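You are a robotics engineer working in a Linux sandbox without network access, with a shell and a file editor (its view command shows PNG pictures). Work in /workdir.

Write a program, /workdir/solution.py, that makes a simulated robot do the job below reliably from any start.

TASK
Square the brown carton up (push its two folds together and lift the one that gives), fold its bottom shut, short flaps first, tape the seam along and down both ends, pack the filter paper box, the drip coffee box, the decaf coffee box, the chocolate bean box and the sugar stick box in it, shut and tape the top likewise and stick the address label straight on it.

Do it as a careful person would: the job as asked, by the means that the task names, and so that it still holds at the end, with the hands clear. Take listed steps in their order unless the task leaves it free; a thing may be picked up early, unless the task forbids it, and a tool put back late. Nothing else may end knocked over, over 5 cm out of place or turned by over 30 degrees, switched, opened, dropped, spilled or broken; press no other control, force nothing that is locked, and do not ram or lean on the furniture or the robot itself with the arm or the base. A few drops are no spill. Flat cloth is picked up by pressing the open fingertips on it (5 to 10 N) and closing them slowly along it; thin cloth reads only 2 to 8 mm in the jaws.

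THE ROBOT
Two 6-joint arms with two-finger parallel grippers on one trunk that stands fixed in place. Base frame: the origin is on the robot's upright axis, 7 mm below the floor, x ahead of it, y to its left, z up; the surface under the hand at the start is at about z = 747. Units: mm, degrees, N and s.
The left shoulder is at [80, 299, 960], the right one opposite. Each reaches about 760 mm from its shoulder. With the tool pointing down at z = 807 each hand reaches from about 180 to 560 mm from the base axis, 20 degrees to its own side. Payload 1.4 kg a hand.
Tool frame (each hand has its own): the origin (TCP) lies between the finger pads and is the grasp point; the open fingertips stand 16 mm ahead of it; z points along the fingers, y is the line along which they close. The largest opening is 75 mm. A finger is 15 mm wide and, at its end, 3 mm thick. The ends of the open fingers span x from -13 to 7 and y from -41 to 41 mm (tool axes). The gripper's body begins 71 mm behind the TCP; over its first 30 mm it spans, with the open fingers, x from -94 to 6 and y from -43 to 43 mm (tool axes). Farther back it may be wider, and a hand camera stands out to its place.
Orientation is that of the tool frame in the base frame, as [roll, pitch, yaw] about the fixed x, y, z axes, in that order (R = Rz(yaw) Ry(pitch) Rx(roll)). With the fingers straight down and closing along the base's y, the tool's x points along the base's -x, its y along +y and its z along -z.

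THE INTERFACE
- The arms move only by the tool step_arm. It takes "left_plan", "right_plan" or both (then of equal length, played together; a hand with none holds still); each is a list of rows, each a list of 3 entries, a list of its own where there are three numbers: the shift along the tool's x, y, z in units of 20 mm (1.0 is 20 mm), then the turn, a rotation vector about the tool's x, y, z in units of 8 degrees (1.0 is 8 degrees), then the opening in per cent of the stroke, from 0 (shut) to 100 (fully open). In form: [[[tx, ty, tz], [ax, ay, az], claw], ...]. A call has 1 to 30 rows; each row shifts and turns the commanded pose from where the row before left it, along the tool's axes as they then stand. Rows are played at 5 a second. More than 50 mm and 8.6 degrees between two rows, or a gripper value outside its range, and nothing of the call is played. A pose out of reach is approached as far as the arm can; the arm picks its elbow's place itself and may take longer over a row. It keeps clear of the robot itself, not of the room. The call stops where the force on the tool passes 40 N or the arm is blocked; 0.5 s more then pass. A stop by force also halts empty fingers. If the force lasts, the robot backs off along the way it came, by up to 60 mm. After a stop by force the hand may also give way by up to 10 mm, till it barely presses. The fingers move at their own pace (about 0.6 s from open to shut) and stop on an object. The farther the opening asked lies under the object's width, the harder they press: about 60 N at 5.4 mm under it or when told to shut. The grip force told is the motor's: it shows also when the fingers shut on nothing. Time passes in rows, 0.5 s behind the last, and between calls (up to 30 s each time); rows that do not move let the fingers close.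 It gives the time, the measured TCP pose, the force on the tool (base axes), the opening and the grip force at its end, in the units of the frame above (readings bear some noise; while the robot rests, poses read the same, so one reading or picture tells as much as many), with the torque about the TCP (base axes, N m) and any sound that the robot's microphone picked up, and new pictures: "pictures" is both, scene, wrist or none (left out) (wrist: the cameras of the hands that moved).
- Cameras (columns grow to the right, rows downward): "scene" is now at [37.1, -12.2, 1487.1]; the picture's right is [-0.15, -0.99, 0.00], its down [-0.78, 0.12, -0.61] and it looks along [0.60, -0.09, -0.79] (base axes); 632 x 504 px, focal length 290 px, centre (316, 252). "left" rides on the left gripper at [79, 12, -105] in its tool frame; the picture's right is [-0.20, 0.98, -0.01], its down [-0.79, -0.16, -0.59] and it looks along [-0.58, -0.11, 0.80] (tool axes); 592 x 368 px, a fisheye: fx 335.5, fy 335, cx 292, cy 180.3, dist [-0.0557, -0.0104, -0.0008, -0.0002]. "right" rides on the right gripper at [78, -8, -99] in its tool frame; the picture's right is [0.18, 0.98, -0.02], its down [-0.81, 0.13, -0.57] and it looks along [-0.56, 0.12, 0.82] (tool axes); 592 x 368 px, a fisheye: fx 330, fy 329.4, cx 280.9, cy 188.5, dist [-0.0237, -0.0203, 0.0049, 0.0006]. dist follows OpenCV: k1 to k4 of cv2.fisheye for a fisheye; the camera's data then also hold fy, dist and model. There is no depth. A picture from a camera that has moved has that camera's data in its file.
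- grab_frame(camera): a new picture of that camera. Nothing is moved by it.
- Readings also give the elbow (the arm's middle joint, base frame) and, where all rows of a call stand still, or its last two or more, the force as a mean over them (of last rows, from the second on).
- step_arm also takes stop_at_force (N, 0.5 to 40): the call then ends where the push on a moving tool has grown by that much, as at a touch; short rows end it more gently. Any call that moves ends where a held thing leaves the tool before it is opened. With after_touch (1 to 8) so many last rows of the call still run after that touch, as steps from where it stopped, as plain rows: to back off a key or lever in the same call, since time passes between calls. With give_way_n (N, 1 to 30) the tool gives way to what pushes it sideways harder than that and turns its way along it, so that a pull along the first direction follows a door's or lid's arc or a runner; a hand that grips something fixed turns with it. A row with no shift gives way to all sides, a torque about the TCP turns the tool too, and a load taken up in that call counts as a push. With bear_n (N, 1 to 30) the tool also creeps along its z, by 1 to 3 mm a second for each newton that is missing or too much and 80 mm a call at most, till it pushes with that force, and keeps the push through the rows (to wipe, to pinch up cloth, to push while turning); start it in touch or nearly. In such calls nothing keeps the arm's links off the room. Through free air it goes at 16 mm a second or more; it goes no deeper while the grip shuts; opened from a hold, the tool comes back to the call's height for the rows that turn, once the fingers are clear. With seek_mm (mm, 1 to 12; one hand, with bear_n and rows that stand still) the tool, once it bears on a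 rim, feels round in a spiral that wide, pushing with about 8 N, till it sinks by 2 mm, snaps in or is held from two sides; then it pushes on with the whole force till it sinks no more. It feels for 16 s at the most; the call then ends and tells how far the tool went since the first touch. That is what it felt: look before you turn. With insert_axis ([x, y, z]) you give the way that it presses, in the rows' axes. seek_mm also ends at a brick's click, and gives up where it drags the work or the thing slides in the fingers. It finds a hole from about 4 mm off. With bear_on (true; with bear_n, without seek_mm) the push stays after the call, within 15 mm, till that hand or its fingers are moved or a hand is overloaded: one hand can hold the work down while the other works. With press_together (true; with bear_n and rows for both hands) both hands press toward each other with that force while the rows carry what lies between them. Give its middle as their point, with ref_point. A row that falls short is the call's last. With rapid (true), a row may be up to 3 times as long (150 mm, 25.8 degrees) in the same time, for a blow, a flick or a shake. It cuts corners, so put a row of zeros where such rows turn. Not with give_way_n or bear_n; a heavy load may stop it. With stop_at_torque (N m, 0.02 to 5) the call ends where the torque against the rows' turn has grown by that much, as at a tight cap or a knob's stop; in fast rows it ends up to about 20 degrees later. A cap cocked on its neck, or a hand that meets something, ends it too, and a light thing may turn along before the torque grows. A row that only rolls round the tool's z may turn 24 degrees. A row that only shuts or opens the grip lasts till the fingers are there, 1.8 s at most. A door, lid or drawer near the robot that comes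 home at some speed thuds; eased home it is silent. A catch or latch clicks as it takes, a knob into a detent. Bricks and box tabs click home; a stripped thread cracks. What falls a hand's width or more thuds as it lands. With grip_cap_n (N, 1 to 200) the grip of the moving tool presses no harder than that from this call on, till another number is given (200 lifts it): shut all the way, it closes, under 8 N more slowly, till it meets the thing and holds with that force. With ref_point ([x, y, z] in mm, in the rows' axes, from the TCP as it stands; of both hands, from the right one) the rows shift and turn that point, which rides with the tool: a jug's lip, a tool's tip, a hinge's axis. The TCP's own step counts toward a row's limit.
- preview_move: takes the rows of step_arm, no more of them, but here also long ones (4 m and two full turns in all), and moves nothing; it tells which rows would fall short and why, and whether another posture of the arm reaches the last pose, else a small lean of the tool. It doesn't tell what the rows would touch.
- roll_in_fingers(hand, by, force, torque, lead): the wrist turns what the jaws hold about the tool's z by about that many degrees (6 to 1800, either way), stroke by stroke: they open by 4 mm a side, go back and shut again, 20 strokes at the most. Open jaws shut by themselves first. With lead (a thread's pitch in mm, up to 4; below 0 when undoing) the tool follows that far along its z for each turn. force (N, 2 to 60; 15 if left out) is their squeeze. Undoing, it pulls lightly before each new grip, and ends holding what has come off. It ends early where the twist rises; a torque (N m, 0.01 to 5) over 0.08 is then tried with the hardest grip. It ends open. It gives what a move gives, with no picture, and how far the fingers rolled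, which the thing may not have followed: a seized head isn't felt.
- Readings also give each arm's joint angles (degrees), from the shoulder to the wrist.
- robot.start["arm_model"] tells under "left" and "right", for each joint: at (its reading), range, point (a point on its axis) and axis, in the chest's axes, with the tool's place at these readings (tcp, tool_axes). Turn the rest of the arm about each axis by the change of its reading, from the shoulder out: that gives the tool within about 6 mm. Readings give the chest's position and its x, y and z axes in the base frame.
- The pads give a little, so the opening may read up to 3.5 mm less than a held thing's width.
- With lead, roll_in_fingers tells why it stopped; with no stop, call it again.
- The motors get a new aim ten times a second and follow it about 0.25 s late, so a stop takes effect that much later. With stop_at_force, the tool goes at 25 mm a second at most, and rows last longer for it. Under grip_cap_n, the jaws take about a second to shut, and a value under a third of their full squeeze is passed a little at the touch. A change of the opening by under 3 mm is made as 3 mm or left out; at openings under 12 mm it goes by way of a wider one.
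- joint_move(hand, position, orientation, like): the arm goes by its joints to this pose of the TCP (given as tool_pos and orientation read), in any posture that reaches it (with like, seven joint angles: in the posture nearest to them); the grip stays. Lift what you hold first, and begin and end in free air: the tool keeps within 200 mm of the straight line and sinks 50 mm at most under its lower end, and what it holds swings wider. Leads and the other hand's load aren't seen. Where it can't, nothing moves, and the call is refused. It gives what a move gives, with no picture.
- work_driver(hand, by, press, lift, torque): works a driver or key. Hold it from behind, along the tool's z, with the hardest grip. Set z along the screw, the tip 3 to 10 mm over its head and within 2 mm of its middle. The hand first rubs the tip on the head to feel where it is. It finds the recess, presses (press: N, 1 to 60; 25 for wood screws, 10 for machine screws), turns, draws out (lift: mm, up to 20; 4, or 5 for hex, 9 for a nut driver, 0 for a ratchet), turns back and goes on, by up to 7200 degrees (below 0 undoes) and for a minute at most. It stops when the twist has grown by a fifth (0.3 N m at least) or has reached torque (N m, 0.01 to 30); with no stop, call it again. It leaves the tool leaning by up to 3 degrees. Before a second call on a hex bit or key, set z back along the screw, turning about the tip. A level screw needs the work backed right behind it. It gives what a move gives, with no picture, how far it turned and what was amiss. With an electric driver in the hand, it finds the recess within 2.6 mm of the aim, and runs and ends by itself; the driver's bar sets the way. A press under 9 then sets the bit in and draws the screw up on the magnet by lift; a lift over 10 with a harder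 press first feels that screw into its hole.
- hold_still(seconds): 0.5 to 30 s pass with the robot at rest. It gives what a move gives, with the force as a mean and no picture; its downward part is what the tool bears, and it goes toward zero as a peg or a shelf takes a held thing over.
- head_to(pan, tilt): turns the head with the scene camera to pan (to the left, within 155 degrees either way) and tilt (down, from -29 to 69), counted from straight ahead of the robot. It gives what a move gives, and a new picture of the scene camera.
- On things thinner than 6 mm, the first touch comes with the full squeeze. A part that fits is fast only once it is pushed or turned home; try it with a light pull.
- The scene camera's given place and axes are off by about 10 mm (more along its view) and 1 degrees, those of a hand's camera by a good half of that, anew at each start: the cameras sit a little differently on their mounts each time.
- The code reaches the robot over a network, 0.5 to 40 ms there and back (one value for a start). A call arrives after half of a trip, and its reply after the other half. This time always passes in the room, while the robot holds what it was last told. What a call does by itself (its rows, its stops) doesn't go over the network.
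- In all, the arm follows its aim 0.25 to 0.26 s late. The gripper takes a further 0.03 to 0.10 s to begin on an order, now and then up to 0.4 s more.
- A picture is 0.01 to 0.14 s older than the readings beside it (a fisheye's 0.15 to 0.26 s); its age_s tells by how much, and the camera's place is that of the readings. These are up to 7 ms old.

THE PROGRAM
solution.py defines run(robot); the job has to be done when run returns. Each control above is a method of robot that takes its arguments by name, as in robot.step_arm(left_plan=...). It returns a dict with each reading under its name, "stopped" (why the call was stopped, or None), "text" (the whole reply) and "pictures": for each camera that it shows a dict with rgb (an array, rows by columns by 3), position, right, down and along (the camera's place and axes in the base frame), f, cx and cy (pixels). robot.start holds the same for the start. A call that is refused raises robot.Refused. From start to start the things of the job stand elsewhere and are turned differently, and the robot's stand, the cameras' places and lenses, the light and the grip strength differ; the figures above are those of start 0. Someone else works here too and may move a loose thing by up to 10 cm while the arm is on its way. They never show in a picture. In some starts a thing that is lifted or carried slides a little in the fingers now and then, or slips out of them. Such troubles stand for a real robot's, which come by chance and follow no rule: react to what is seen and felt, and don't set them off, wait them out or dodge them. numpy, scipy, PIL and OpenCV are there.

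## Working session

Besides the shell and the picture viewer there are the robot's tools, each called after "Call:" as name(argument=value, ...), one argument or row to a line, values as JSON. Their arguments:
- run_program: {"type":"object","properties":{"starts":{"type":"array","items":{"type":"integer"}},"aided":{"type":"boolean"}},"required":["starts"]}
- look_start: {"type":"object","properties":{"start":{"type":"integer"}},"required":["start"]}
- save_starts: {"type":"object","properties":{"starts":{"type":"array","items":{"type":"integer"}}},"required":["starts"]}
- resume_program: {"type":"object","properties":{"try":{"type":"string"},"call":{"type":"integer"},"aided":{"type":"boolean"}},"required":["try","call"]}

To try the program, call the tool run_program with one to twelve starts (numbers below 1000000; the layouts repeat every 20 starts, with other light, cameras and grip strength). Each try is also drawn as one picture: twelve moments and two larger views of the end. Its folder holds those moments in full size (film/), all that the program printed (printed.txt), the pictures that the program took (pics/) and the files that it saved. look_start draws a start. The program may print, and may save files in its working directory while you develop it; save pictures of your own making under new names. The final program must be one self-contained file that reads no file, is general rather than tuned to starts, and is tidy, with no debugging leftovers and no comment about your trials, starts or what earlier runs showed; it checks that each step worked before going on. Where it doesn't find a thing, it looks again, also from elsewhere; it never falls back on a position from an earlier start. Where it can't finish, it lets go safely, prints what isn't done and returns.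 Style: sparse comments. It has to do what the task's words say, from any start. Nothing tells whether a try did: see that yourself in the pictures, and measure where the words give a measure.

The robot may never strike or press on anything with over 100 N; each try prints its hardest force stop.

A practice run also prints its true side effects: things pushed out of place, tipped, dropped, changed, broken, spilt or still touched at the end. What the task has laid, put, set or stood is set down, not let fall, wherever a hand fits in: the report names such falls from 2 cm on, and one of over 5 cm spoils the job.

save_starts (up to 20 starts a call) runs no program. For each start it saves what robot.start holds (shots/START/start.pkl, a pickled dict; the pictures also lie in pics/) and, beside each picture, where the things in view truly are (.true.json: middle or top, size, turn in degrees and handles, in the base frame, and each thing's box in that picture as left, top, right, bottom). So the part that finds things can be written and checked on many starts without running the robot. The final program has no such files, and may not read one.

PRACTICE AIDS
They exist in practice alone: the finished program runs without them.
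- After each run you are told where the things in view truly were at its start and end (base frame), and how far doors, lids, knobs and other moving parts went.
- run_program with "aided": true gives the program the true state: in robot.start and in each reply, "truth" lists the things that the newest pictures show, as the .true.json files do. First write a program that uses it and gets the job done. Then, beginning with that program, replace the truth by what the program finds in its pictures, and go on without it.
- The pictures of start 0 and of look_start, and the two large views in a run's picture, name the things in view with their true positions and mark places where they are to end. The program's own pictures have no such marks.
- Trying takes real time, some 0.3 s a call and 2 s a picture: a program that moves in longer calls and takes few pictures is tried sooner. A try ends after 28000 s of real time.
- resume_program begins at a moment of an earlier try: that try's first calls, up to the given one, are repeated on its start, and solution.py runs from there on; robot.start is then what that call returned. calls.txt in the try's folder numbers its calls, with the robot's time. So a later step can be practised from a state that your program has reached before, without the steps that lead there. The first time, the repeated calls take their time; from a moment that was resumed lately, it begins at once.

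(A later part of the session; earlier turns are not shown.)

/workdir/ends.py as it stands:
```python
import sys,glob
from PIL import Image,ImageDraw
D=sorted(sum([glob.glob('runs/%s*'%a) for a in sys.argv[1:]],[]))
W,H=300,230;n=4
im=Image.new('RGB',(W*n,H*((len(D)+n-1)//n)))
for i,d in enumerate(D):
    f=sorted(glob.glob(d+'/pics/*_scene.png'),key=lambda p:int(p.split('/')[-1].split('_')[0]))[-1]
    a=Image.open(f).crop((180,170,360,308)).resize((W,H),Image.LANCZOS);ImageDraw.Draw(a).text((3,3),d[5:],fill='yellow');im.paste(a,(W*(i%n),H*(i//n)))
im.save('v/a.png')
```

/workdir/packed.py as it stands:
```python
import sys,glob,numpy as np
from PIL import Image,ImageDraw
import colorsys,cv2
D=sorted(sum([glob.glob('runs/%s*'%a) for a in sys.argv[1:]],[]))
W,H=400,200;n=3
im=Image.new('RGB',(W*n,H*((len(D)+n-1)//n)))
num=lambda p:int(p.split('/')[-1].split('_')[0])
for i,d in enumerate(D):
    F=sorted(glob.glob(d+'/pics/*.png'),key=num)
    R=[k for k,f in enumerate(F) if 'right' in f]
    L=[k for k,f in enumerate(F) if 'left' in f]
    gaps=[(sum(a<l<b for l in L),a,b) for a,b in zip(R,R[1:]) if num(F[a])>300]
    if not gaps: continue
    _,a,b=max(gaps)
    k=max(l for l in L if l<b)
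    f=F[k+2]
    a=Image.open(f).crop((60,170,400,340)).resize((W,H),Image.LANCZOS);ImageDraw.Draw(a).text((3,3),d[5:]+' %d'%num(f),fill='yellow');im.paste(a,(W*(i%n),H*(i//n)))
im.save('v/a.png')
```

View /workdir/v/a.png

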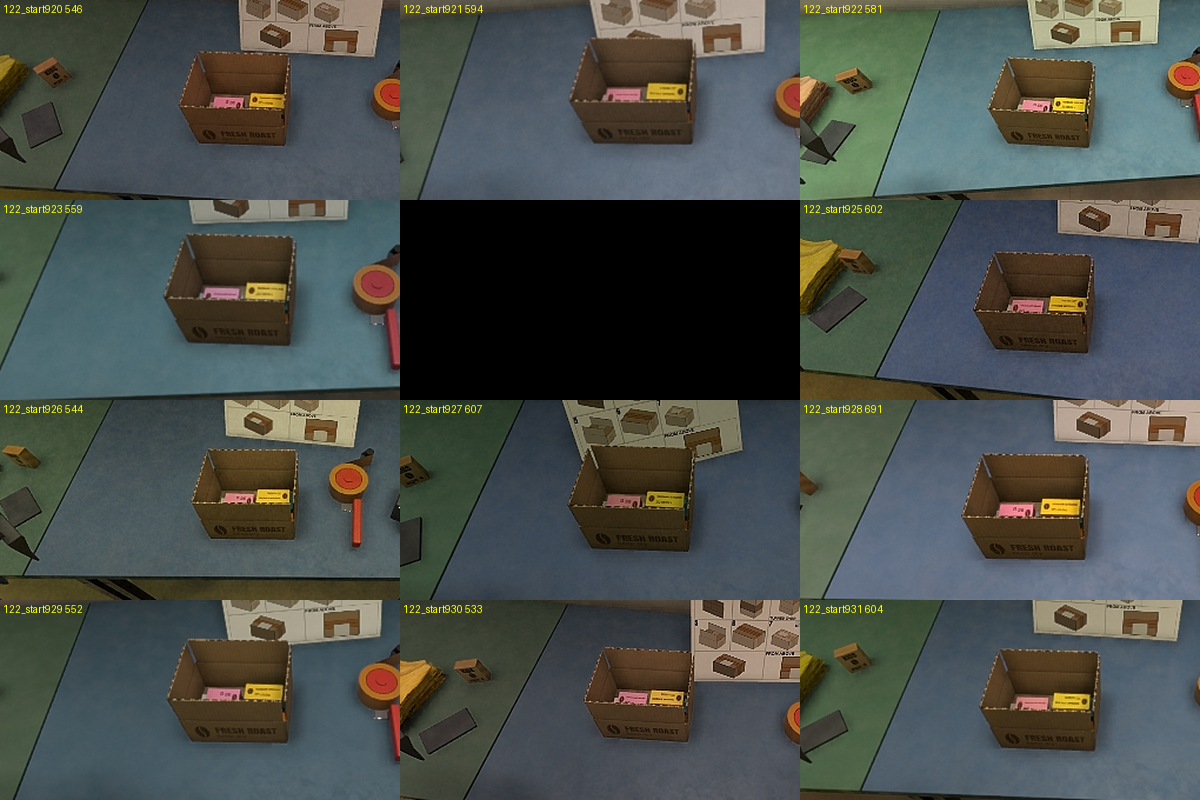

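Call:
run_program(
  starts=[932,933,934,935,936,937,938,939,940,941,942,943],
)

```text
start 932: the program ran to its end; ended at 1583 s after 785 calls; force stops 0; side effects: none; picture: runs/128_start932/film.png
truly, at the start (base frame, mm): brown carton middle [280.0, 79.0, 743.0], turned -79.0 degrees; filter paper box middle [360.0, 432.0, 756.0], turned 28.0 degrees; brown carton inside top [236.0, 70.0, 820.0], turned -79.0 degrees; drip coffee box middle [377.0, 313.0, 762.0], turned -94.0 degrees; decaf coffee box middle [478.0, 166.0, 762.0], turned 111.0 degrees; chocolate bean box middle [286.0, 245.0, 759.0], turned -6.0 degrees; sugar stick box middle [580.0, 259.0, 757.0], turned -60.0 degrees; address label middle [305.0, -480.0, 817.0], turned -111.0 degrees; brown carton back wall middle [310.0, -68.0, 752.0], turned to 178.0 degrees (shut 90.0, open 0.0); brown carton left wall middle [273.0, 113.0, 750.0], turned to 2.0 degrees (shut 90.0, open 0.0); brown carton front bottom flap middle [193.0, 61.0, 743.0], turned to 0.0 degrees (shut 90.0, open 0.0); brown carton back bottom flap middle [223.0, -86.0, 752.0], turned to 0.0 degrees (shut 90.0, open 0.0); brown carton left bottom flap middle [190.0, 96.0, 750.0], turned to 0.0 degrees (shut 90.0, open 0.0); brown carton front top flap middle [367.0, 96.0, 743.0], turned to 0.0 degrees (shut 90.0, open 0.0); brown carton back top flap middle [397.0, -51.0, 752.0], turned to 0.0 degrees (shut 90.0, open 0.0); brown carton left top flap middle [356.0, 130.0, 750.0], turned to 0.0 degrees (shut 90.0, open 0.0)
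truly, at the end (base frame, mm): address label middle [464.0, 99.0, 846.0], turned -4.0 degrees; label feeder middle [336.0, -492.0, 779.0], turned -111.0 degrees; red tape gun middle [384.0, -291.0, 771.0], turned -13.0 degrees; slate coaster middle [361.0, 719.0, 746.0], turned -28.0 degrees; roast sample tin middle [292.0, -781.0, 773.0], turned -94.0 degrees; riser knob middle [382.0, -782.0, 751.0], turned -94.0 degrees; roast sample tin middle [287.0, -856.0, 773.0], turned -94.0 degrees; brown carton left top flap middle [497.0, 177.0, 841.0], turned to 90.0 degrees (shut 90.0, open 0.0)
truly, parts that move: brown carton back wall turns from 90 (shut) to 0 (open) degrees: 178 at the start, 45 to 178 on the way, 88.9 at the end; brown carton left wall turns from 90 (shut) to 0 (open) degrees: 2 at the start, 2 to 109 on the way, 91.1 at the end; brown carton front bottom flap turns from 90 (shut) to 0 (open) degrees: 0 at the start, -4.3 to 90.6 on the way, 90.1 at the end; brown carton back bottom flap turns from 90 (shut) to 0 (open) degrees: 0 at the start, -1.4 to 90.6 on the way, 90.1 at the end; brown carton left bottom flap turns from 90 (shut) to 0 (open) degrees: 0 at the start, 0 to 166.3 on the way, 89.9 at the end; brown carton front top flap turns from 90 (shut) to 0 (open) degrees: 0 at the start, -0.2 to 90.3 on the way, 90.2 at the end; brown carton back top flap turns from 90 (shut) to 0 (open) degrees: 0 at the start, 0 to 90.3 on the way, 90.3 at the end; brown carton left top flap turns from 90 (shut) to 0 (open) degrees: 0 at the start, 0 to 111.1 on the way, 90 at the end
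The carton is packed, taped and labelled.

start 933: the program ran to its end; ended at 1607 s after 793 calls; force stops 0; side effects: none; picture: runs/128_start933/film.png
truly, at the start (base frame, mm): brown carton middle [428.0, 175.0, 750.0], turned -72.0 degrees; filter paper box middle [425.0, 499.0, 762.0], turned -152.0 degrees; brown carton inside top [385.0, 161.0, 827.0], turned -72.0 degrees; drip coffee box middle [292.0, 434.0, 768.0], turned -10.0 degrees; decaf coffee box middle [433.0, 380.0, 768.0], turned 36.0 degrees; chocolate bean box middle [568.0, 323.0, 765.0], turned 143.0 degrees; sugar stick box middle [235.0, 265.0, 763.0], turned 68.0 degrees; address label middle [380.0, -372.0, 823.0], turned -72.0 degrees; brown carton back bottom flap middle [390.0, 5.0, 759.0], turned to 0.0 degrees (shut 90.0, open 0.0); brown carton front bottom flap middle [343.0, 148.0, 750.0], turned to 0.0 degrees (shut 90.0, open 0.0); brown carton left bottom flap middle [336.0, 182.0, 756.0], turned to 0.0 degrees (shut 90.0, open 0.0); brown carton back wall middle [474.0, 33.0, 759.0], turned to 178.0 degrees (shut 90.0, open 0.0); brown carton left wall middle [417.0, 208.0, 756.0], turned to 2.0 degrees (shut 90.0, open 0.0); red tape gun middle [466.0, -186.0, 777.0], turned 15.0 degrees; brown carton back top flap middle [559.0, 60.0, 759.0], turned to 0.0 degrees (shut 90.0, open 0.0); brown carton front top flap middle [512.0, 203.0, 750.0], turned to 0.0 degrees (shut 90.0, open 0.0)
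truly, at the end (base frame, mm): address label middle [462.0, 101.0, 853.0], turned -3.0 degrees; label feeder middle [412.0, -362.0, 786.0], turned -72.0 degrees; roast sample tin middle [416.0, -670.0, 779.0], turned -86.0 degrees; roast sample tin middle [421.0, -745.0, 779.0], turned -86.0 degrees; riser knob middle [506.0, -660.0, 757.0], turned -86.0 degrees; brown carton left top flap middle [491.0, 178.0, 847.0], turned to 89.9 degrees (shut 90.0, open 0.0); slate coaster middle [364.0, 815.0, 752.0], turned -13.0 degrees
truly, parts that move: brown carton back bottom flap turns from 90 (shut) to 0 (open) degrees: 0 at the start, -1.4 to 90.6 on the way, 90.1 at the end; brown carton front bottom flap turns from 90 (shut) to 0 (open) degrees: 0 at the start, -3.9 to 90.6 on the way, 90.1 at the end; brown carton left bottom flap turns from 90 (shut) to 0 (open) degrees: 0 at the start, 0 to 167.4 on the way, 89.9 at the end; brown carton back wall turns from 90 (shut) to 0 (open) degrees: 178 at the start, 45 to 178 on the way, 88.8 at the end; brown carton left wall turns from 90 (shut) to 0 (open) degrees: 2 at the start, 2 to 135 on the way, 91.2 at the end; brown carton back top flap turns from 90 (shut) to 0 (open) degrees: 0 at the start, -0.2 to 90.3 on the way, 90.3 at the end; brown carton front top flap turns from 90 (shut) to 0 (open) degrees: 0 at the start, -0.8 to 90.3 on the way, 90.2 at the end; brown carton left top flap turns from 90 (shut) to 0 (open) degrees: 0 at the start, 0 to 110.4 on the way, 89.9 at the end
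The carton is packed, taped and labelled.

start 934: the program ran to its end; ended at 1662 s after 804 calls; force stops 0; side effects: none; picture: runs/128_start934/film.png
truly, at the start (base frame, mm): brown carton middle [522.0, 123.0, 741.0], turned -91.0 degrees; filter paper box middle [623.0, 397.0, 753.0], turned -27.0 degrees; brown carton inside top [477.0, 124.0, 818.0], turned -91.0 degrees; drip coffee box middle [528.0, 298.0, 759.0], turned -19.0 degrees; decaf coffee box middle [510.0, 453.0, 759.0], turned -164.0 degrees; chocolate bean box middle [700.0, 188.0, 756.0], turned 25.0 degrees; sugar stick box middle [405.0, 401.0, 754.0], turned 147.0 degrees; address label middle [481.0, -361.0, 815.0], turned -91.0 degrees; brown carton back bottom flap middle [431.0, -25.0, 750.0], turned to 0.0 degrees (shut 90.0, open 0.0); brown carton left bottom flap middle [438.0, 160.0, 748.0], turned to 0.0 degrees (shut 90.0, open 0.0); brown carton front bottom flap middle [433.0, 125.0, 741.0], turned to 0.0 degrees (shut 90.0, open 0.0); brown carton left wall middle [523.0, 158.0, 748.0], turned to 2.0 degrees (shut 90.0, open 0.0); brown carton back wall middle [519.0, -27.0, 750.0], turned to 178.0 degrees (shut 90.0, open 0.0); brown carton left top flap middle [608.0, 157.0, 748.0], turned to 0.0 degrees (shut 90.0, open 0.0); brown carton back top flap middle [608.0, -28.0, 750.0], turned to 0.0 degrees (shut 90.0, open 0.0); brown carton front top flap middle [611.0, 122.0, 741.0], turned to 0.0 degrees (shut 90.0, open 0.0)
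truly, at the end (base frame, mm): address label middle [460.0, 101.0, 844.0], turned -3.0 degrees; label feeder middle [514.0, -362.0, 777.0], turned -91.0 degrees; roast sample tin middle [472.0, -700.0, 770.0], turned -91.0 degrees; brown carton left top flap middle [493.0, 179.0, 839.0], turned to 90.0 degrees (shut 90.0, open 0.0); roast sample tin middle [471.0, -775.0, 770.0], turned -91.0 degrees
truly, parts that move: brown carton back bottom flap turns from 90 (shut) to 0 (open) degrees: 0 at the start, -1.5 to 90.6 on the way, 90.1 at the end; brown carton left bottom flap turns from 90 (shut) to 0 (open) degrees: 0 at the start, 0 to 164.6 on the way, 89.8 at the end; brown carton front bottom flap turns from 90 (shut) to 0 (open) degrees: 0 at the start, -4.3 to 90.6 on the way, 90.1 at the end; brown carton left wall turns from 90 (shut) to 0 (open) degrees: 2 at the start, 2 to 135 on the way, 91.1 at the end; brown carton back wall turns from 90 (shut) to 0 (open) degrees: 178 at the start, 45 to 178 on the way, 88.9 at the end; brown carton left top flap turns from 90 (shut) to 0 (open) degrees: 0 at the start, 0 to 109 on the way, 90 at the end; brown carton back top flap turns from 90 (shut) to 0 (open) degrees: 0 at the start, 0 to 90.3 on the way, 90.3 at the end; brown carton front top flap turns from 90 (shut) to 0 (open) degrees: 0 at the start, -0.1 to 90.3 on the way, 90.2 at the end
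The carton is packed, taped and labelled.

start 935: the program ran to its end; ended at 1656 s after 804 calls; force stops 0; side effects: none; picture: runs/128_start935/film.png
truly, at the start (base frame, mm): brown carton middle [404.0, 87.0, 749.0], turned -77.0 degrees; filter paper box middle [512.0, 452.0, 762.0], turned -61.0 degrees; brown carton inside top [360.0, 77.0, 826.0], turned -77.0 degrees; drip coffee box middle [732.0, 356.0, 768.0], turned -79.0 degrees; decaf coffee box middle [548.0, 263.0, 768.0], turned 20.0 degrees; chocolate bean box middle [644.0, 258.0, 765.0], turned 92.0 degrees; sugar stick box middle [351.0, 238.0, 763.0], turned 174.0 degrees; address label middle [441.0, -405.0, 823.0], turned -101.0 degrees; label feeder middle [474.0, -411.0, 785.0], turned -101.0 degrees; brown carton left bottom flap middle [313.0, 102.0, 756.0], turned to 0.0 degrees (shut 90.0, open 0.0); brown carton left wall middle [396.0, 121.0, 756.0], turned to 2.0 degrees (shut 90.0, open 0.0); brown carton front bottom flap middle [317.0, 67.0, 749.0], turned to 0.0 degrees (shut 90.0, open 0.0); brown carton left top flap middle [479.0, 140.0, 756.0], turned to 0.0 degrees (shut 90.0, open 0.0); brown carton front top flap middle [490.0, 107.0, 749.0], turned to 0.0 degrees (shut 90.0, open 0.0); red tape gun middle [521.0, -237.0, 777.0], turned 8.0 degrees; brown carton right bottom flap middle [363.0, -113.0, 752.0], turned to -0.0 degrees (shut 90.0, open 0.0)
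truly, at the end (base frame, mm): address label middle [463.0, 98.0, 853.0], turned -3.0 degrees; label feeder middle [474.0, -411.0, 785.0], turned -101.0 degrees; roast sample tin middle [452.0, -718.0, 779.0], turned -90.0 degrees; roast sample tin middle [453.0, -793.0, 779.0], turned -90.0 degrees
truly, parts that move: brown carton left bottom flap turns from 90 (shut) to 0 (open) degrees: 0 at the start, 0 to 165.6 on the way, 90 at the end; brown carton left wall turns from 90 (shut) to 0 (open) degrees: 2 at the start, 2 to 135 on the way, 91.1 at the end; brown carton front bottom flap turns from 90 (shut) to 0 (open) degrees: 0 at the start, -4.5 to 90.7 on the way, 90 at the end; brown carton left top flap turns from 90 (shut) to 0 (open) degrees: 0 at the start, 0 to 109.7 on the way, 90 at the end; brown carton front top flap turns from 90 (shut) to 0 (open) degrees: 0 at the start, -0.2 to 90.3 on the way, 90.2 at the end; brown carton right bottom flap turns from 90 (shut) to 0 (open) degrees: -0 at the start, -0 to 168.4 on the way, 89.7 at the end; brown carton back bottom flap turns from 90 (shut) to 0 (open) degrees: 0 at the start, -1.4 to 90.7 on the way, 90 at the end; brown carton right wall turns from 90 (shut) to 0 (open) degrees: 2 at the start, 2 to 135 on the way, 91.1 at the end
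Trouble: stopped in row 8 (left hand): the held thing left the tool; the commanded pose is now the measured one.
The carton is packed, taped and labelled.

start 936: the program ran to its end; ended at 1875 s after 937 calls; force stops 0; side effects: none; picture: runs/128_start936/film.png
truly, at the start (base frame, mm): brown carton middle [514.0, 74.0, 738.0], turned -101.0 degrees; filter paper box middle [467.0, 251.0, 751.0], turned -142.0 degrees; brown carton inside top [470.0, 82.0, 815.0], turned -101.0 degrees; drip coffee box middle [695.0, 85.0, 757.0], turned -82.0 degrees; decaf coffee box middle [611.0, 336.0, 757.0], turned 14.0 degrees; chocolate bean box middle [472.0, 468.0, 754.0], turned -146.0 degrees; sugar stick box middle [672.0, 237.0, 752.0], turned 14.0 degrees; address label middle [592.0, -440.0, 812.0], turned -75.0 degrees; brown carton back bottom flap middle [399.0, -57.0, 748.0], turned to 0.0 degrees (shut 90.0, open 0.0); brown carton right bottom flap middle [396.0, -93.0, 741.0], turned to -0.0 degrees (shut 90.0, open 0.0); brown carton front bottom flap middle [426.0, 90.0, 738.0], turned to 0.0 degrees (shut 90.0, open 0.0); brown carton back wall middle [486.0, -74.0, 748.0], turned to 178.0 degrees (shut 90.0, open 0.0); brown carton left bottom flap middle [436.0, 124.0, 745.0], turned to 0.0 degrees (shut 90.0, open 0.0); brown carton left wall middle [520.0, 108.0, 745.0], turned to 2.0 degrees (shut 90.0, open 0.0); brown carton back top flap middle [573.0, -90.0, 748.0], turned to 0.0 degrees (shut 90.0, open 0.0); red tape gun middle [492.0, -253.0, 766.0], turned -7.0 degrees
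truly, at the end (base frame, mm): address label middle [461.0, 98.0, 842.0], turned -2.0 degrees; roast sample tin middle [471.0, -737.0, 768.0], turned -90.0 degrees; red tape gun middle [495.0, -250.0, 766.0], turned -4.0 degrees
truly, parts that move: brown carton back bottom flap turns from 90 (shut) to 0 (open) degrees: 0 at the start, -1.4 to 90.7 on the way, 90.1 at the end; brown carton right bottom flap turns from 90 (shut) to 0 (open) degrees: -0 at the start, -0 to 169.1 on the way, 89.7 at the end; brown carton front bottom flap turns from 90 (shut) to 0 (open) degrees: 0 at the start, -5.6 to 90.6 on the way, 90.1 at the end; brown carton back wall turns from 90 (shut) to 0 (open) degrees: 178 at the start, 45 to 178 on the way, 88.9 at the end; brown carton left bottom flap turns from 90 (shut) to 0 (open) degrees: 0 at the start, 0 to 163.6 on the way, 89.9 at the end; brown carton left wall turns from 90 (shut) to 0 (open) degrees: 2 at the start, 2 to 135 on the way, 92.3 at the end; brown carton back top flap turns from 90 (shut) to 0 (open) degrees: 0 at the start, 0 to 90.3 on the way, 90.3 at the end; brown carton left top flap turns from 90 (shut) to 0 (open) degrees: 0 at the start, 0 to 111.8 on the way, 90 at the end
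Trouble: the tape does not take on the carton.
The carton is packed, taped and labelled.

start 937: the program ran to its end; ended at 1581 s after 757 calls; force stops 0; side effects: none; picture: runs/128_start937/film.png
truly, at the start (base frame, mm): brown carton middle [359.0, 160.0, 742.0], turned -91.0 degrees; filter paper box middle [316.0, 493.0, 754.0], turned -42.0 degrees; brown carton inside top [314.0, 160.0, 818.0], turned -91.0 degrees; drip coffee box middle [563.0, 357.0, 760.0], turned -92.0 degrees; decaf coffee box middle [559.0, 493.0, 760.0], turned -62.0 degrees; chocolate bean box middle [406.0, 351.0, 757.0], turned 61.0 degrees; sugar stick box middle [265.0, 384.0, 755.0], turned 64.0 degrees; address label middle [473.0, -351.0, 815.0], turned -102.0 degrees; brown carton back bottom flap middle [269.0, 11.0, 751.0], turned to 0.0 degrees (shut 90.0, open 0.0); brown carton back wall middle [358.0, 10.0, 751.0], turned to 178.0 degrees (shut 90.0, open 0.0); brown carton front bottom flap middle [270.0, 160.0, 742.0], turned to 0.0 degrees (shut 90.0, open 0.0); brown carton left bottom flap middle [274.0, 196.0, 748.0], turned to 0.0 degrees (shut 90.0, open 0.0); brown carton back top flap middle [446.0, 9.0, 751.0], turned to 0.0 degrees (shut 90.0, open 0.0); brown carton left wall middle [359.0, 195.0, 748.0], turned to 2.0 degrees (shut 90.0, open 0.0); brown carton front top flap middle [448.0, 159.0, 742.0], turned to 0.0 degrees (shut 90.0, open 0.0); brown carton left top flap middle [444.0, 194.0, 748.0], turned to 0.0 degrees (shut 90.0, open 0.0)
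truly, at the end (base frame, mm): address label middle [464.0, 95.0, 845.0], turned -5.0 degrees; roast sample tin middle [384.0, -679.0, 771.0], turned -89.0 degrees; label feeder middle [505.0, -358.0, 777.0], turned -102.0 degrees; roast sample tin middle [386.0, -754.0, 771.0], turned -89.0 degrees; riser knob middle [474.0, -673.0, 749.0], turned -89.0 degrees; riser knob middle [475.0, -726.0, 749.0], turned -89.0 degrees; riser post middle [559.0, -678.0, 801.0], turned -89.0 degrees; roast sample tin middle [388.0, -829.0, 771.0], turned -89.0 degrees
truly, parts that move: brown carton back bottom flap turns from 90 (shut) to 0 (open) degrees: 0 at the start, -1.4 to 90.9 on the way, 90.1 at the end; brown carton back wall turns from 90 (shut) to 0 (open) degrees: 178 at the start, 45 to 178 on the way, 88.9 at the end; brown carton front bottom flap turns from 90 (shut) to 0 (open) degrees: 0 at the start, -3.5 to 90.8 on the way, 90.1 at the end; brown carton left bottom flap turns from 90 (shut) to 0 (open) degrees: 0 at the start, 0 to 166.8 on the way, 89.9 at the end; brown carton back top flap turns from 90 (shut) to 0 (open) degrees: 0 at the start, 0 to 90.3 on the way, 90.3 at the end; brown carton left wall turns from 90 (shut) to 0 (open) degrees: 2 at the start, 2 to 106.3 on the way, 91.1 at the end; brown carton front top flap turns from 90 (shut) to 0 (open) degrees: 0 at the start, 0 to 90.3 on the way, 90.2 at the end; brown carton left top flap turns from 90 (shut) to 0 (open) degrees: 0 at the start, 0 to 110.2 on the way, 90 at the end
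The carton is packed, taped and labelled.

start 938: the program ran to its end; ended at 1802 s after 874 calls; force stops 0; side effects: none; picture: runs/128_start938/film.png
truly, at the start (base frame, mm): brown carton middle [433.0, 101.0, 735.0], turned -99.0 degrees; filter paper box middle [270.0, 292.0, 748.0], turned -4.0 degrees; brown carton inside top [389.0, 108.0, 812.0], turned -99.0 degrees; drip coffee box middle [602.0, 326.0, 754.0], turned -34.0 degrees; decaf coffee box middle [404.0, 416.0, 754.0], turned -22.0 degrees; chocolate bean box middle [243.0, 152.0, 751.0], turned -4.0 degrees; sugar stick box middle [464.0, 303.0, 749.0], turned 2.0 degrees; address label middle [332.0, -408.0, 809.0], turned -88.0 degrees; brown carton back bottom flap middle [322.0, -33.0, 745.0], turned to 0.0 degrees (shut 90.0, open 0.0); brown carton right bottom flap middle [320.0, -68.0, 738.0], turned to -0.0 degrees (shut 90.0, open 0.0); brown carton back wall middle [409.0, -47.0, 745.0], turned to 178.0 degrees (shut 90.0, open 0.0); brown carton front bottom flap middle [345.0, 115.0, 735.0], turned to 0.0 degrees (shut 90.0, open 0.0); brown carton left bottom flap middle [355.0, 149.0, 742.0], turned to 0.0 degrees (shut 90.0, open 0.0); red tape gun middle [346.0, -264.0, 763.0], turned 20.0 degrees; brown carton back top flap middle [497.0, -61.0, 745.0], turned to 0.0 degrees (shut 90.0, open 0.0); brown carton left wall middle [439.0, 136.0, 742.0], turned to 2.0 degrees (shut 90.0, open 0.0)
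truly, at the end (base frame, mm): address label middle [461.0, 97.0, 839.0], turned -3.0 degrees; label feeder middle [365.0, -407.0, 771.0], turned -88.0 degrees; roast sample tin middle [332.0, -721.0, 765.0], turned -90.0 degrees; red tape gun middle [365.0, -261.0, 763.0], turned 22.0 degrees; slate coaster middle [295.0, 764.0, 738.0], turned 31.0 degrees; riser knob middle [422.0, -716.0, 743.0], turned -90.0 degrees; roast sample tin middle [332.0, -796.0, 765.0], turned -90.0 degrees; size sign middle [477.0, 723.0, 769.0], turned -44.0 degrees; riser post middle [507.0, -723.0, 795.0], turned -90.0 degrees; riser knob middle [422.0, -769.0, 743.0], turned -90.0 degrees; brown carton left top flap middle [491.0, 177.0, 833.0], turned to 90.0 degrees (shut 90.0, open 0.0)
truly, parts that move: brown carton back bottom flap turns from 90 (shut) to 0 (open) degrees: 0 at the start, -1.4 to 90.6 on the way, 90.1 at the end; brown carton right bottom flap turns from 90 (shut) to 0 (open) degrees: -0 at the start, -0 to 168.8 on the way, 89.8 at the end; brown carton back wall turns from 90 (shut) to 0 (open) degrees: 178 at the start, 45 to 178 on the way, 89 at the end; brown carton front bottom flap turns from 90 (shut) to 0 (open) degrees: 0 at the start, -4.4 to 90.6 on the way, 90.1 at the end; brown carton left bottom flap turns from 90 (shut) to 0 (open) degrees: 0 at the start, 0 to 166.6 on the way, 90 at the end; brown carton back top flap turns from 90 (shut) to 0 (open) degrees: 0 at the start, 0 to 90.3 on the way, 90.3 at the end; brown carton left wall turns from 90 (shut) to 0 (open) degrees: 2 at the start, 2 to 104.5 on the way, 91 at the end; brown carton left top flap turns from 90 (shut) to 0 (open) degrees: 0 at the start, 0 to 111.6 on the way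, 90 at the end
Trouble: stopped in row 6 (left hand): the held thing left the tool; the commanded pose is now the measured one.
The carton is packed, taped and labelled.

start 939: the program ran to its end; ended at 1603 s after 803 calls; force stops 1, the hardest at 40 N; side effects: none; picture: runs/128_start939/film.png
truly, at the start (base frame, mm): brown carton middle [453.0, 51.0, 741.0], turned -79.0 degrees; filter paper box middle [604.0, 338.0, 753.0], turned 106.0 degrees; brown carton inside top [409.0, 42.0, 817.0], turned -79.0 degrees; drip coffee box middle [490.0, 414.0, 759.0], turned -164.0 degrees; decaf coffee box middle [624.0, 152.0, 759.0], turned 144.0 degrees; chocolate bean box middle [452.0, 256.0, 756.0], turned 63.0 degrees; sugar stick box middle [346.0, 280.0, 754.0], turned 2.0 degrees; address label middle [488.0, -471.0, 814.0], turned -81.0 degrees; slate coaster middle [328.0, 694.0, 743.0], turned 24.0 degrees; brown carton front bottom flap middle [366.0, 34.0, 741.0], turned to 0.0 degrees (shut 90.0, open 0.0); brown carton back bottom flap middle [394.0, -113.0, 750.0], turned to 0.0 degrees (shut 90.0, open 0.0); brown carton left bottom flap middle [363.0, 69.0, 747.0], turned to 0.0 degrees (shut 90.0, open 0.0); brown carton back wall middle [481.0, -96.0, 750.0], turned to 178.0 degrees (shut 90.0, open 0.0); brown carton left wall middle [447.0, 85.0, 747.0], turned to 2.0 degrees (shut 90.0, open 0.0); size sign middle [498.0, 758.0, 774.0], turned -66.0 degrees; brown carton front top flap middle [541.0, 67.0, 741.0], turned to 0.0 degrees (shut 90.0, open 0.0)
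truly, at the end (base frame, mm): address label middle [462.0, 102.0, 844.0], turned -1.0 degrees; slate coaster middle [328.0, 694.0, 743.0], turned 24.0 degrees; label feeder middle [520.0, -465.0, 776.0], turned -81.0 degrees; brown carton left top flap middle [491.0, 182.0, 838.0], turned to 90.0 degrees (shut 90.0, open 0.0)
truly, parts that move: brown carton front bottom flap turns from 90 (shut) to 0 (open) degrees: 0 at the start, -4.4 to 90.6 on the way, 90.1 at the end; brown carton back bottom flap turns from 90 (shut) to 0 (open) degrees: 0 at the start, -1.6 to 90.7 on the way, 90.1 at the end; brown carton left bottom flap turns from 90 (shut) to 0 (open) degrees: 0 at the start, 0 to 164.9 on the way, 89.9 at the end; brown carton back wall turns from 90 (shut) to 0 (open) degrees: 178 at the start, 45 to 178 on the way, 88.9 at the end; brown carton left wall turns from 90 (shut) to 0 (open) degrees: 2 at the start, 2 to 135 on the way, 91.1 at the end; brown carton front top flap turns from 90 (shut) to 0 (open) degrees: 0 at the start, -0.5 to 90.3 on the way, 90.2 at the end; brown carton left top flap turns from 90 (shut) to 0 (open) degrees: 0 at the start, 0 to 110.3 on the way, 90 at the end; brown carton back top flap turns from 90 (shut) to 0 (open) degrees: 0 at the start, 0 to 90.3 on the way, 90.3 at the end
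Trouble: stopped in row 4 (left hand): the force on the tool passed its limit at 40 N (the readings are from after the stop); the commanded pose is now the measured one.
The carton is packed, taped and labelled.

start 940: the program ran to its end; ended at 1630 s after 836 calls; force stops 0; side effects: none; picture: runs/128_start940/film.png
truly, at the start (base frame, mm): brown carton middle [436.0, 54.0, 748.0], turned -94.0 degrees; filter paper box middle [618.0, 102.0, 760.0], turned 123.0 degrees; brown carton inside top [392.0, 57.0, 825.0], turned -94.0 degrees; drip coffee box middle [556.0, 224.0, 766.0], turned -10.0 degrees; decaf coffee box middle [620.0, 367.0, 766.0], turned 90.0 degrees; chocolate bean box middle [439.0, 298.0, 763.0], turned 178.0 degrees; sugar stick box middle [324.0, 360.0, 761.0], turned 8.0 degrees; address label middle [374.0, -428.0, 821.0], turned -94.0 degrees; brown carton back bottom flap middle [338.0, -90.0, 757.0], turned to 0.0 degrees (shut 90.0, open 0.0); brown carton front bottom flap middle [348.0, 60.0, 748.0], turned to 0.0 degrees (shut 90.0, open 0.0); brown carton left bottom flap middle [354.0, 95.0, 754.0], turned to 0.0 degrees (shut 90.0, open 0.0); brown carton back wall middle [427.0, -95.0, 757.0], turned to 178.0 degrees (shut 90.0, open 0.0); brown carton left wall middle [439.0, 89.0, 754.0], turned to 2.0 degrees (shut 90.0, open 0.0); brown carton back top flap middle [516.0, -101.0, 757.0], turned to 0.0 degrees (shut 90.0, open 0.0); brown carton left top flap middle [523.0, 84.0, 754.0], turned to 0.0 degrees (shut 90.0, open 0.0); brown carton front top flap middle [525.0, 49.0, 748.0], turned to 0.0 degrees (shut 90.0, open 0.0)
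truly, at the end (base frame, mm): address label middle [464.0, 99.0, 851.0], turned -3.0 degrees; label feeder middle [407.0, -430.0, 784.0], turned -94.0 degrees; slate coaster middle [440.0, 673.0, 750.0], turned 35.0 degrees; roast sample tin middle [350.0, -766.0, 777.0], turned -94.0 degrees; red tape gun middle [469.0, -277.0, 775.0], turned 8.0 degrees; brown carton left top flap middle [497.0, 176.0, 845.0], turned to 89.9 degrees (shut 90.0, open 0.0); riser knob middle [440.0, -768.0, 755.0], turned -94.0 degrees; roast sample tin middle [345.0, -841.0, 777.0], turned -94.0 degrees
truly, parts that move: brown carton back bottom flap turns from 90 (shut) to 0 (open) degrees: 0 at the start, -1.4 to 90.7 on the way, 90.1 at the end; brown carton front bottom flap turns from 90 (shut) to 0 (open) degrees: 0 at the start, -4.3 to 90.6 on the way, 90.1 at the end; brown carton left bottom flap turns from 90 (shut) to 0 (open) degrees: 0 at the start, 0 to 166.8 on the way, 89.9 at the end; brown carton back wall turns from 90 (shut) to 0 (open) degrees: 178 at the start, 45 to 178 on the way, 89 at the end; brown carton left wall turns from 90 (shut) to 0 (open) degrees: 2 at the start, 2 to 135 on the way, 91 at the end; brown carton back top flap turns from 90 (shut) to 0 (open) degrees: 0 at the start, 0 to 90.3 on the way, 90.3 at the end; brown carton left top flap turns from 90 (shut) to 0 (open) degrees: 0 at the start, 0 to 111.2 on the way, 89.9 at the end; brown carton front top flap turns from 90 (shut) to 0 (open) degrees: 0 at the start, -0.4 to 90.3 on the way, 90.2 at the end
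Trouble: stopped in row 5 (left hand): the held thing left the tool; the commanded pose is now the measured one.
Trouble: stopped in row 4 (left hand): the held thing left the tool; the commanded pose is now the measured one.
Trouble: stopped in row 6 (left hand): the held thing left the tool; the commanded pose is now the measured one.
The carton is packed, taped and labelled.

start 941: the program ran to its end; ended at 1606 s after 792 calls; force stops 0; side effects: none; picture: runs/128_start941/film.png
truly, at the start (base frame, mm): brown carton middle [354.0, 103.0, 741.0], turned -84.0 degrees; filter paper box middle [308.0, 304.0, 753.0], turned 111.0 degrees; brown carton inside top [310.0, 98.0, 818.0], turned -84.0 degrees; drip coffee box middle [225.0, 457.0, 759.0], turned -135.0 degrees; decaf coffee box middle [415.0, 260.0, 759.0], turned 167.0 degrees; chocolate bean box middle [363.0, 435.0, 756.0], turned 42.0 degrees; sugar stick box middle [210.0, 302.0, 754.0], turned -25.0 degrees; address label middle [371.0, -383.0, 814.0], turned -84.0 degrees; brown carton back bottom flap middle [281.0, -55.0, 750.0], turned to 0.0 degrees (shut 90.0, open 0.0); brown carton front bottom flap middle [266.0, 94.0, 741.0], turned to 0.0 degrees (shut 90.0, open 0.0); brown carton left bottom flap middle [266.0, 129.0, 748.0], turned to 0.0 degrees (shut 90.0, open 0.0); brown carton back wall middle [369.0, -46.0, 750.0], turned to 178.0 degrees (shut 90.0, open 0.0); brown carton left wall middle [351.0, 138.0, 748.0], turned to 2.0 degrees (shut 90.0, open 0.0); brown carton back top flap middle [458.0, -38.0, 750.0], turned to 0.0 degrees (shut 90.0, open 0.0); brown carton front top flap middle [443.0, 112.0, 741.0], turned to 0.0 degrees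 (shut 90.0, open 0.0); brown carton left top flap middle [435.0, 146.0, 748.0], turned to 0.0 degrees (shut 90.0, open 0.0)
truly, at the end (base frame, mm): address label middle [466.0, 98.0, 844.0], turned -5.0 degrees; label feeder middle [404.0, -380.0, 777.0], turned -84.0 degrees; roast sample tin middle [402.0, -721.0, 770.0], turned -84.0 degrees; slate coaster middle [331.0, 737.0, 743.0], turned -48.0 degrees; red tape gun middle [436.0, -229.0, 768.0], turned 6.0 degrees; roast sample tin middle [409.0, -795.0, 770.0], turned -84.0 degrees; riser knob middle [491.0, -708.0, 748.0], turned -84.0 degrees; brown carton left top flap middle [494.0, 177.0, 838.0], turned to 90.0 degrees (shut 90.0, open 0.0)
truly, parts that move: brown carton back bottom flap turns from 90 (shut) to 0 (open) degrees: 0 at the start, -1.4 to 90.6 on the way, 90.1 at the end; brown carton front bottom flap turns from 90 (shut) to 0 (open) degrees: 0 at the start, -3.7 to 90.6 on the way, 90.1 at the end; brown carton left bottom flap turns from 90 (shut) to 0 (open) degrees: 0 at the start, 0 to 166.2 on the way, 90 at the end; brown carton back wall turns from 90 (shut) to 0 (open) degrees: 178 at the start, 45 to 178 on the way, 89 at the end; brown carton left wall turns from 90 (shut) to 0 (open) degrees: 2 at the start, 2 to 106.9 on the way, 91 at the end; brown carton back top flap turns from 90 (shut) to 0 (open) degrees: 0 at the start, -1.5 to 90.3 on the way, 90.3 at the end; brown carton front top flap turns from 90 (shut) to 0 (open) degrees: 0 at the start, -0.7 to 90.3 on the way, 90.2 at the end; brown carton left top flap turns from 90 (shut) to 0 (open) degrees: 0 at the start, 0 to 110.7 on the way, 90 at the end
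The carton is packed, taped and labelled.

start 942: the program ran to its end; ended at 1573 s after 779 calls; force stops 0; side effects: none; picture: runs/128_start942/film.png
truly, at the start (base frame, mm): brown carton middle [474.0, 68.0, 737.0], turned -86.0 degrees; filter paper box middle [576.0, 374.0, 749.0], turned -96.0 degrees; brown carton inside top [429.0, 66.0, 814.0], turned -86.0 degrees; drip coffee box middle [399.0, 393.0, 755.0], turned 10.0 degrees; decaf coffee box middle [638.0, 207.0, 755.0], turned 67.0 degrees; chocolate bean box middle [309.0, 209.0, 752.0], turned 112.0 degrees; sugar stick box middle [455.0, 256.0, 750.0], turned 112.0 degrees; address label middle [471.0, -418.0, 810.0], turned -86.0 degrees; brown carton back bottom flap middle [394.0, -87.0, 746.0], turned to 0.0 degrees (shut 90.0, open 0.0); brown carton right bottom flap middle [400.0, -121.0, 740.0], turned to -0.0 degrees (shut 90.0, open 0.0); brown carton front bottom flap middle [385.0, 63.0, 737.0], turned to 0.0 degrees (shut 90.0, open 0.0); brown carton left bottom flap middle [387.0, 98.0, 744.0], turned to 0.0 degrees (shut 90.0, open 0.0); brown carton back wall middle [483.0, -81.0, 746.0], turned to 178.0 degrees (shut 90.0, open 0.0); brown carton left wall middle [471.0, 103.0, 744.0], turned to 2.0 degrees (shut 90.0, open 0.0); brown carton back top flap middle [571.0, -76.0, 746.0], turned to 0.0 degrees (shut 90.0, open 0.0); slate coaster middle [391.0, 739.0, 739.0], turned -12.0 degrees
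truly, at the end (base frame, mm): address label middle [461.0, 100.0, 840.0], turned -3.0 degrees; label feeder middle [504.0, -416.0, 773.0], turned -86.0 degrees; slate coaster middle [391.0, 739.0, 739.0], turned -12.0 degrees; brown carton left top flap middle [493.0, 179.0, 834.0], turned to 89.9 degrees (shut 90.0, open 0.0); roast sample tin middle [489.0, -756.0, 766.0], turned -86.0 degrees
truly, parts that move: brown carton back bottom flap turns from 90 (shut) to 0 (open) degrees: 0 at the start, -1.4 to 90.7 on the way, 90.1 at the end; brown carton right bottom flap turns from 90 (shut) to 0 (open) degrees: -0 at the start, -0 to 168.8 on the way, 89.7 at the end; brown carton front bottom flap turns from 90 (shut) to 0 (open) degrees: 0 at the start, -5 to 90.6 on the way, 90.1 at the end; brown carton left bottom flap turns from 90 (shut) to 0 (open) degrees: 0 at the start, 0 to 163.2 on the way, 89.9 at the end; brown carton back wall turns from 90 (shut) to 0 (open) degrees: 178 at the start, 45 to 178 on the way, 88.9 at the end; brown carton left wall turns from 90 (shut) to 0 (open) degrees: 2 at the start, 2 to 135 on the way, 92.4 at the end; brown carton back top flap turns from 90 (shut) to 0 (open) degrees: 0 at the start, -0.4 to 90.3 on the way, 90.3 at the end; brown carton front top flap turns from 90 (shut) to 0 (open) degrees: 0 at the start, -0.6 to 90.3 on the way, 90.2 at the end
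The carton is packed, taped and labelled.

start 943: the program ran to its end; ended at 1580 s after 774 calls; force stops 0; side effects: none; picture: runs/128_start943/film.png
truly, at the start (base frame, mm): filter paper box middle [717.0, 393.0, 762.0], turned -115.0 degrees; brown carton inside top [426.0, 255.0, 826.0], turned -113.0 degrees; drip coffee box middle [608.0, 492.0, 768.0], turned 43.0 degrees; decaf coffee box middle [312.0, 315.0, 768.0], turned -85.0 degrees; chocolate bean box middle [344.0, 473.0, 765.0], turned 62.0 degrees; sugar stick box middle [660.0, 115.0, 763.0], turned 47.0 degrees; address label middle [539.0, -366.0, 823.0], turned -76.0 degrees; brown carton left bottom flap middle [403.0, 303.0, 756.0], turned to 0.0 degrees (shut 90.0, open 0.0); brown carton front bottom flap middle [386.0, 272.0, 750.0], turned to 0.0 degrees (shut 90.0, open 0.0); brown carton back bottom flap middle [326.0, 135.0, 759.0], turned to 0.0 degrees (shut 90.0, open 0.0); brown carton left wall middle [481.0, 269.0, 756.0], turned to 2.0 degrees (shut 90.0, open 0.0); red tape gun middle [467.0, -182.0, 777.0], turned -4.0 degrees; label feeder middle [571.0, -358.0, 785.0], turned -76.0 degrees; brown carton right bottom flap middle [316.0, 101.0, 752.0], turned to -0.0 degrees (shut 90.0, open 0.0); brown carton back wall middle [408.0, 99.0, 759.0], turned to 178.0 degrees (shut 90.0, open 0.0); brown carton right wall middle [394.0, 67.0, 752.0], turned to 2.0 degrees (shut 90.0, open 0.0)
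truly, at the end (base frame, mm): address label middle [460.0, 98.0, 853.0], turned -2.0 degrees; roast sample tin middle [475.0, -684.0, 779.0], turned -87.0 degrees; label feeder middle [571.0, -358.0, 785.0], turned -76.0 degrees; roast sample tin middle [479.0, -759.0, 779.0], turned -87.0 degrees; brown carton left top flap middle [492.0, 178.0, 847.0], turned to 90.0 degrees (shut 90.0, open 0.0)
truly, parts that move: brown carton left bottom flap turns from 90 (shut) to 0 (open) degrees: 0 at the start, 0 to 166.1 on the way, 90 at the end; brown carton front bottom flap turns from 90 (shut) to 0 (open) degrees: 0 at the start, -4.4 to 90.6 on the way, 90.1 at the end; brown carton back bottom flap turns from 90 (shut) to 0 (open) degrees: 0 at the start, -1.4 to 90.6 on the way, 90.1 at the end; brown carton left wall turns from 90 (shut) to 0 (open) degrees: 2 at the start, 2 to 135 on the way, 91.1 at the end; brown carton right bottom flap turns from 90 (shut) to 0 (open) degrees: -0 at the start, -0 to 169 on the way, 89.8 at the end; brown carton back wall turns from 90 (shut) to 0 (open) degrees: 178 at the start, 45 to 178 on the way, 88.9 at the end; brown carton right wall turns from 90 (shut) to 0 (open) degrees: 2 at the start, 2 to 135 on the way, 91.1 at the end; brown carton left top flap turns from 90 (shut) to 0 (open) degrees: 0 at the start, 0 to 108.8 on the way, 90 at the end
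Trouble: the left hand missed the decaf coffee box.
The carton is packed, taped and labelled.
```

```bash
cd /workdir && python3 ends.py 128; cp v/a.png v/b.png; python3 packed.py 128; grep -n "does not take" -B32 -A22 src/tape.py; cat exp/look_ends.txt
```

```text
198-            note('>', round(s), round(z), *-error.round().astype(int), 'd', *self.drag.round(1), 'f', round(self.found.sum()), 'p', round(np.sum(press), 1), 'r', self.cell.heard.count('rip'))
199-            self.found[~free] -= error[~free]
200-            if np.abs(self.found).max() > 24:
201-                break
202-            if np.abs(error[free]).max() >= within:
203-                self.drag[free] += ways @ np.clip(0.8 * error[free] @ ways / (give + 1.5), -1.2, 1.2)
204-            elif np.abs(error[~free]).sum() < 3:
205-                return
206-        if np.abs(error).max() > within + 8 or np.abs(self.found).max() > 24:
207-            raise Trouble("the tape gun's roller has lost its way on the carton")
208-
209-    def lay(self, stops, press, back=3, first=0, last=3):
210-        """Rolls along these stops till the tape is heard to run, with no snap on the stretches from first to last.
211-
212-        Half way down a wall the strip from the carton's other end may begin, and a snap there is no fault."""
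213-        heard, stops, press = self.cell.heard, np.array(stops, float), vec(*press)
214-        way = unit(stops[1, :2] - stops[0, :2])
215-        for share, aside, twist in ((1, 0, 0), (1.2, 6, -2.5), (1.4, -12, 2.5), (1.5, 6, -2.5)):
216-            if aside:
217-                self.aside, self.twist = self.aside + aside, twist * vec(way[0], 0, way[1])
218-                if min(solve_arm("left", self.tool(*stop))[1] for stop in stops) < 2:
219-                    continue
220-                stops[0, :2] -= back * way
221-                self.lead(*(stops[0, :2] - 6 * unit(press)[::2]), stops[0, 2], within=7)
222-            marks = [len(heard)]
223-            for stop in stops:
224-                self.lead(*stop, share * press, 6 if abs(stop[0]) > 80 else 10)
225-                marks.append(len(heard))
226-            if heard[marks[0]:].count("rip") >= 2 and "snap" not in heard[marks[first]:marks[last]]:
227-                self.twist = np.zeros(3)
228-                return
229-            first = max(first, 1)
230:        raise Trouble("the tape does not take on the carton")
231-
232-
233-def steadying_hold(cell, roller):
234-    """The gun's lean and skew at the last wall, and where the right fingertips can bear on the lid across the left arm."""
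235-    end, balls, options = LONG / 2 + ROLLER_RADIUS, np.vstack([hand_balls(22), moved(inv(roller.grip), GUN_BALLS)]), []
236-
237-    def stance(lean, skew):
238-        roller.skew = skew
239-        goals = [roller.goal(end + ds, z, lean, (f, 0, 0)) for ds, z, f in ((-21, 14, 0), (5, 14, 0), (0, -14, -5), (3, -52, -5))]
240-        return min(ease("left", g.T, balls, cell.solids("carton", "gun")) for g in goals), skew, goals
241-
242-    for lean in range(60, 86, 5):
243-        value, skew, goals = best_of((stance(lean, skew) for skew in (0, -2, -4, -6)), lambda found: found[0], 15)
244-        if value > 8:
245-            real = [arm_balls("left", solve_arm("left", g.T)[0], balls[24:], whole=True) for g in goals]
246-            told = [cell.told_balls("left", g) for g in goals]
247-            options.append(((lean, skew), 3 * value, Solids([], np.vstack(real)), Solids([], np.vstack(told))))
248-    if not options:
249-        raise Trouble("the left arm cannot tape the carton where it stands")
250-    rim, fist = cell.carton.rim, hand_balls(0)
251-    lid = Solids([Block(raised(rim, -50), (WIDE, LONG, 100))])
252-
    for h in HANDS:
        wall = apply(cell.carton.place, (0, side(h) * LONG / 2, 50))
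        balls, solids, mount = hand_balls(75), cell.solids(), cell.arms[h].mount

        def posed(v):
            return pose(wall + vec(v[0], side(h) * v[1], v[2]), slant(-90 * side(h) + v[3], v[4], v[5]))

        def score(v):
            C = posed(v) @ mount
            sight = unit(wall - C[:3, 3])
            aim = math.degrees(math.acos(sight @ C[:3, :3] @ unit(vec(0, -0.2, 1))))
            square = math.degrees(math.acos(-side(h) * sight[1]))
            return 3 * min(ease(h, posed(v), balls, solids) - 30, 0) - aim - square / 2 - np.linalg.norm(wall - C[:3, 3]) / 30

        value, v = search(score, (-80, 40, 10, -40, 30, -180), (40, 200, 200, 40, 110, 180))
        cell.travel(h, posed(v), 75)
        cell.grip(h, 75)
        cell.look(h)
        cell.rest(h)
```

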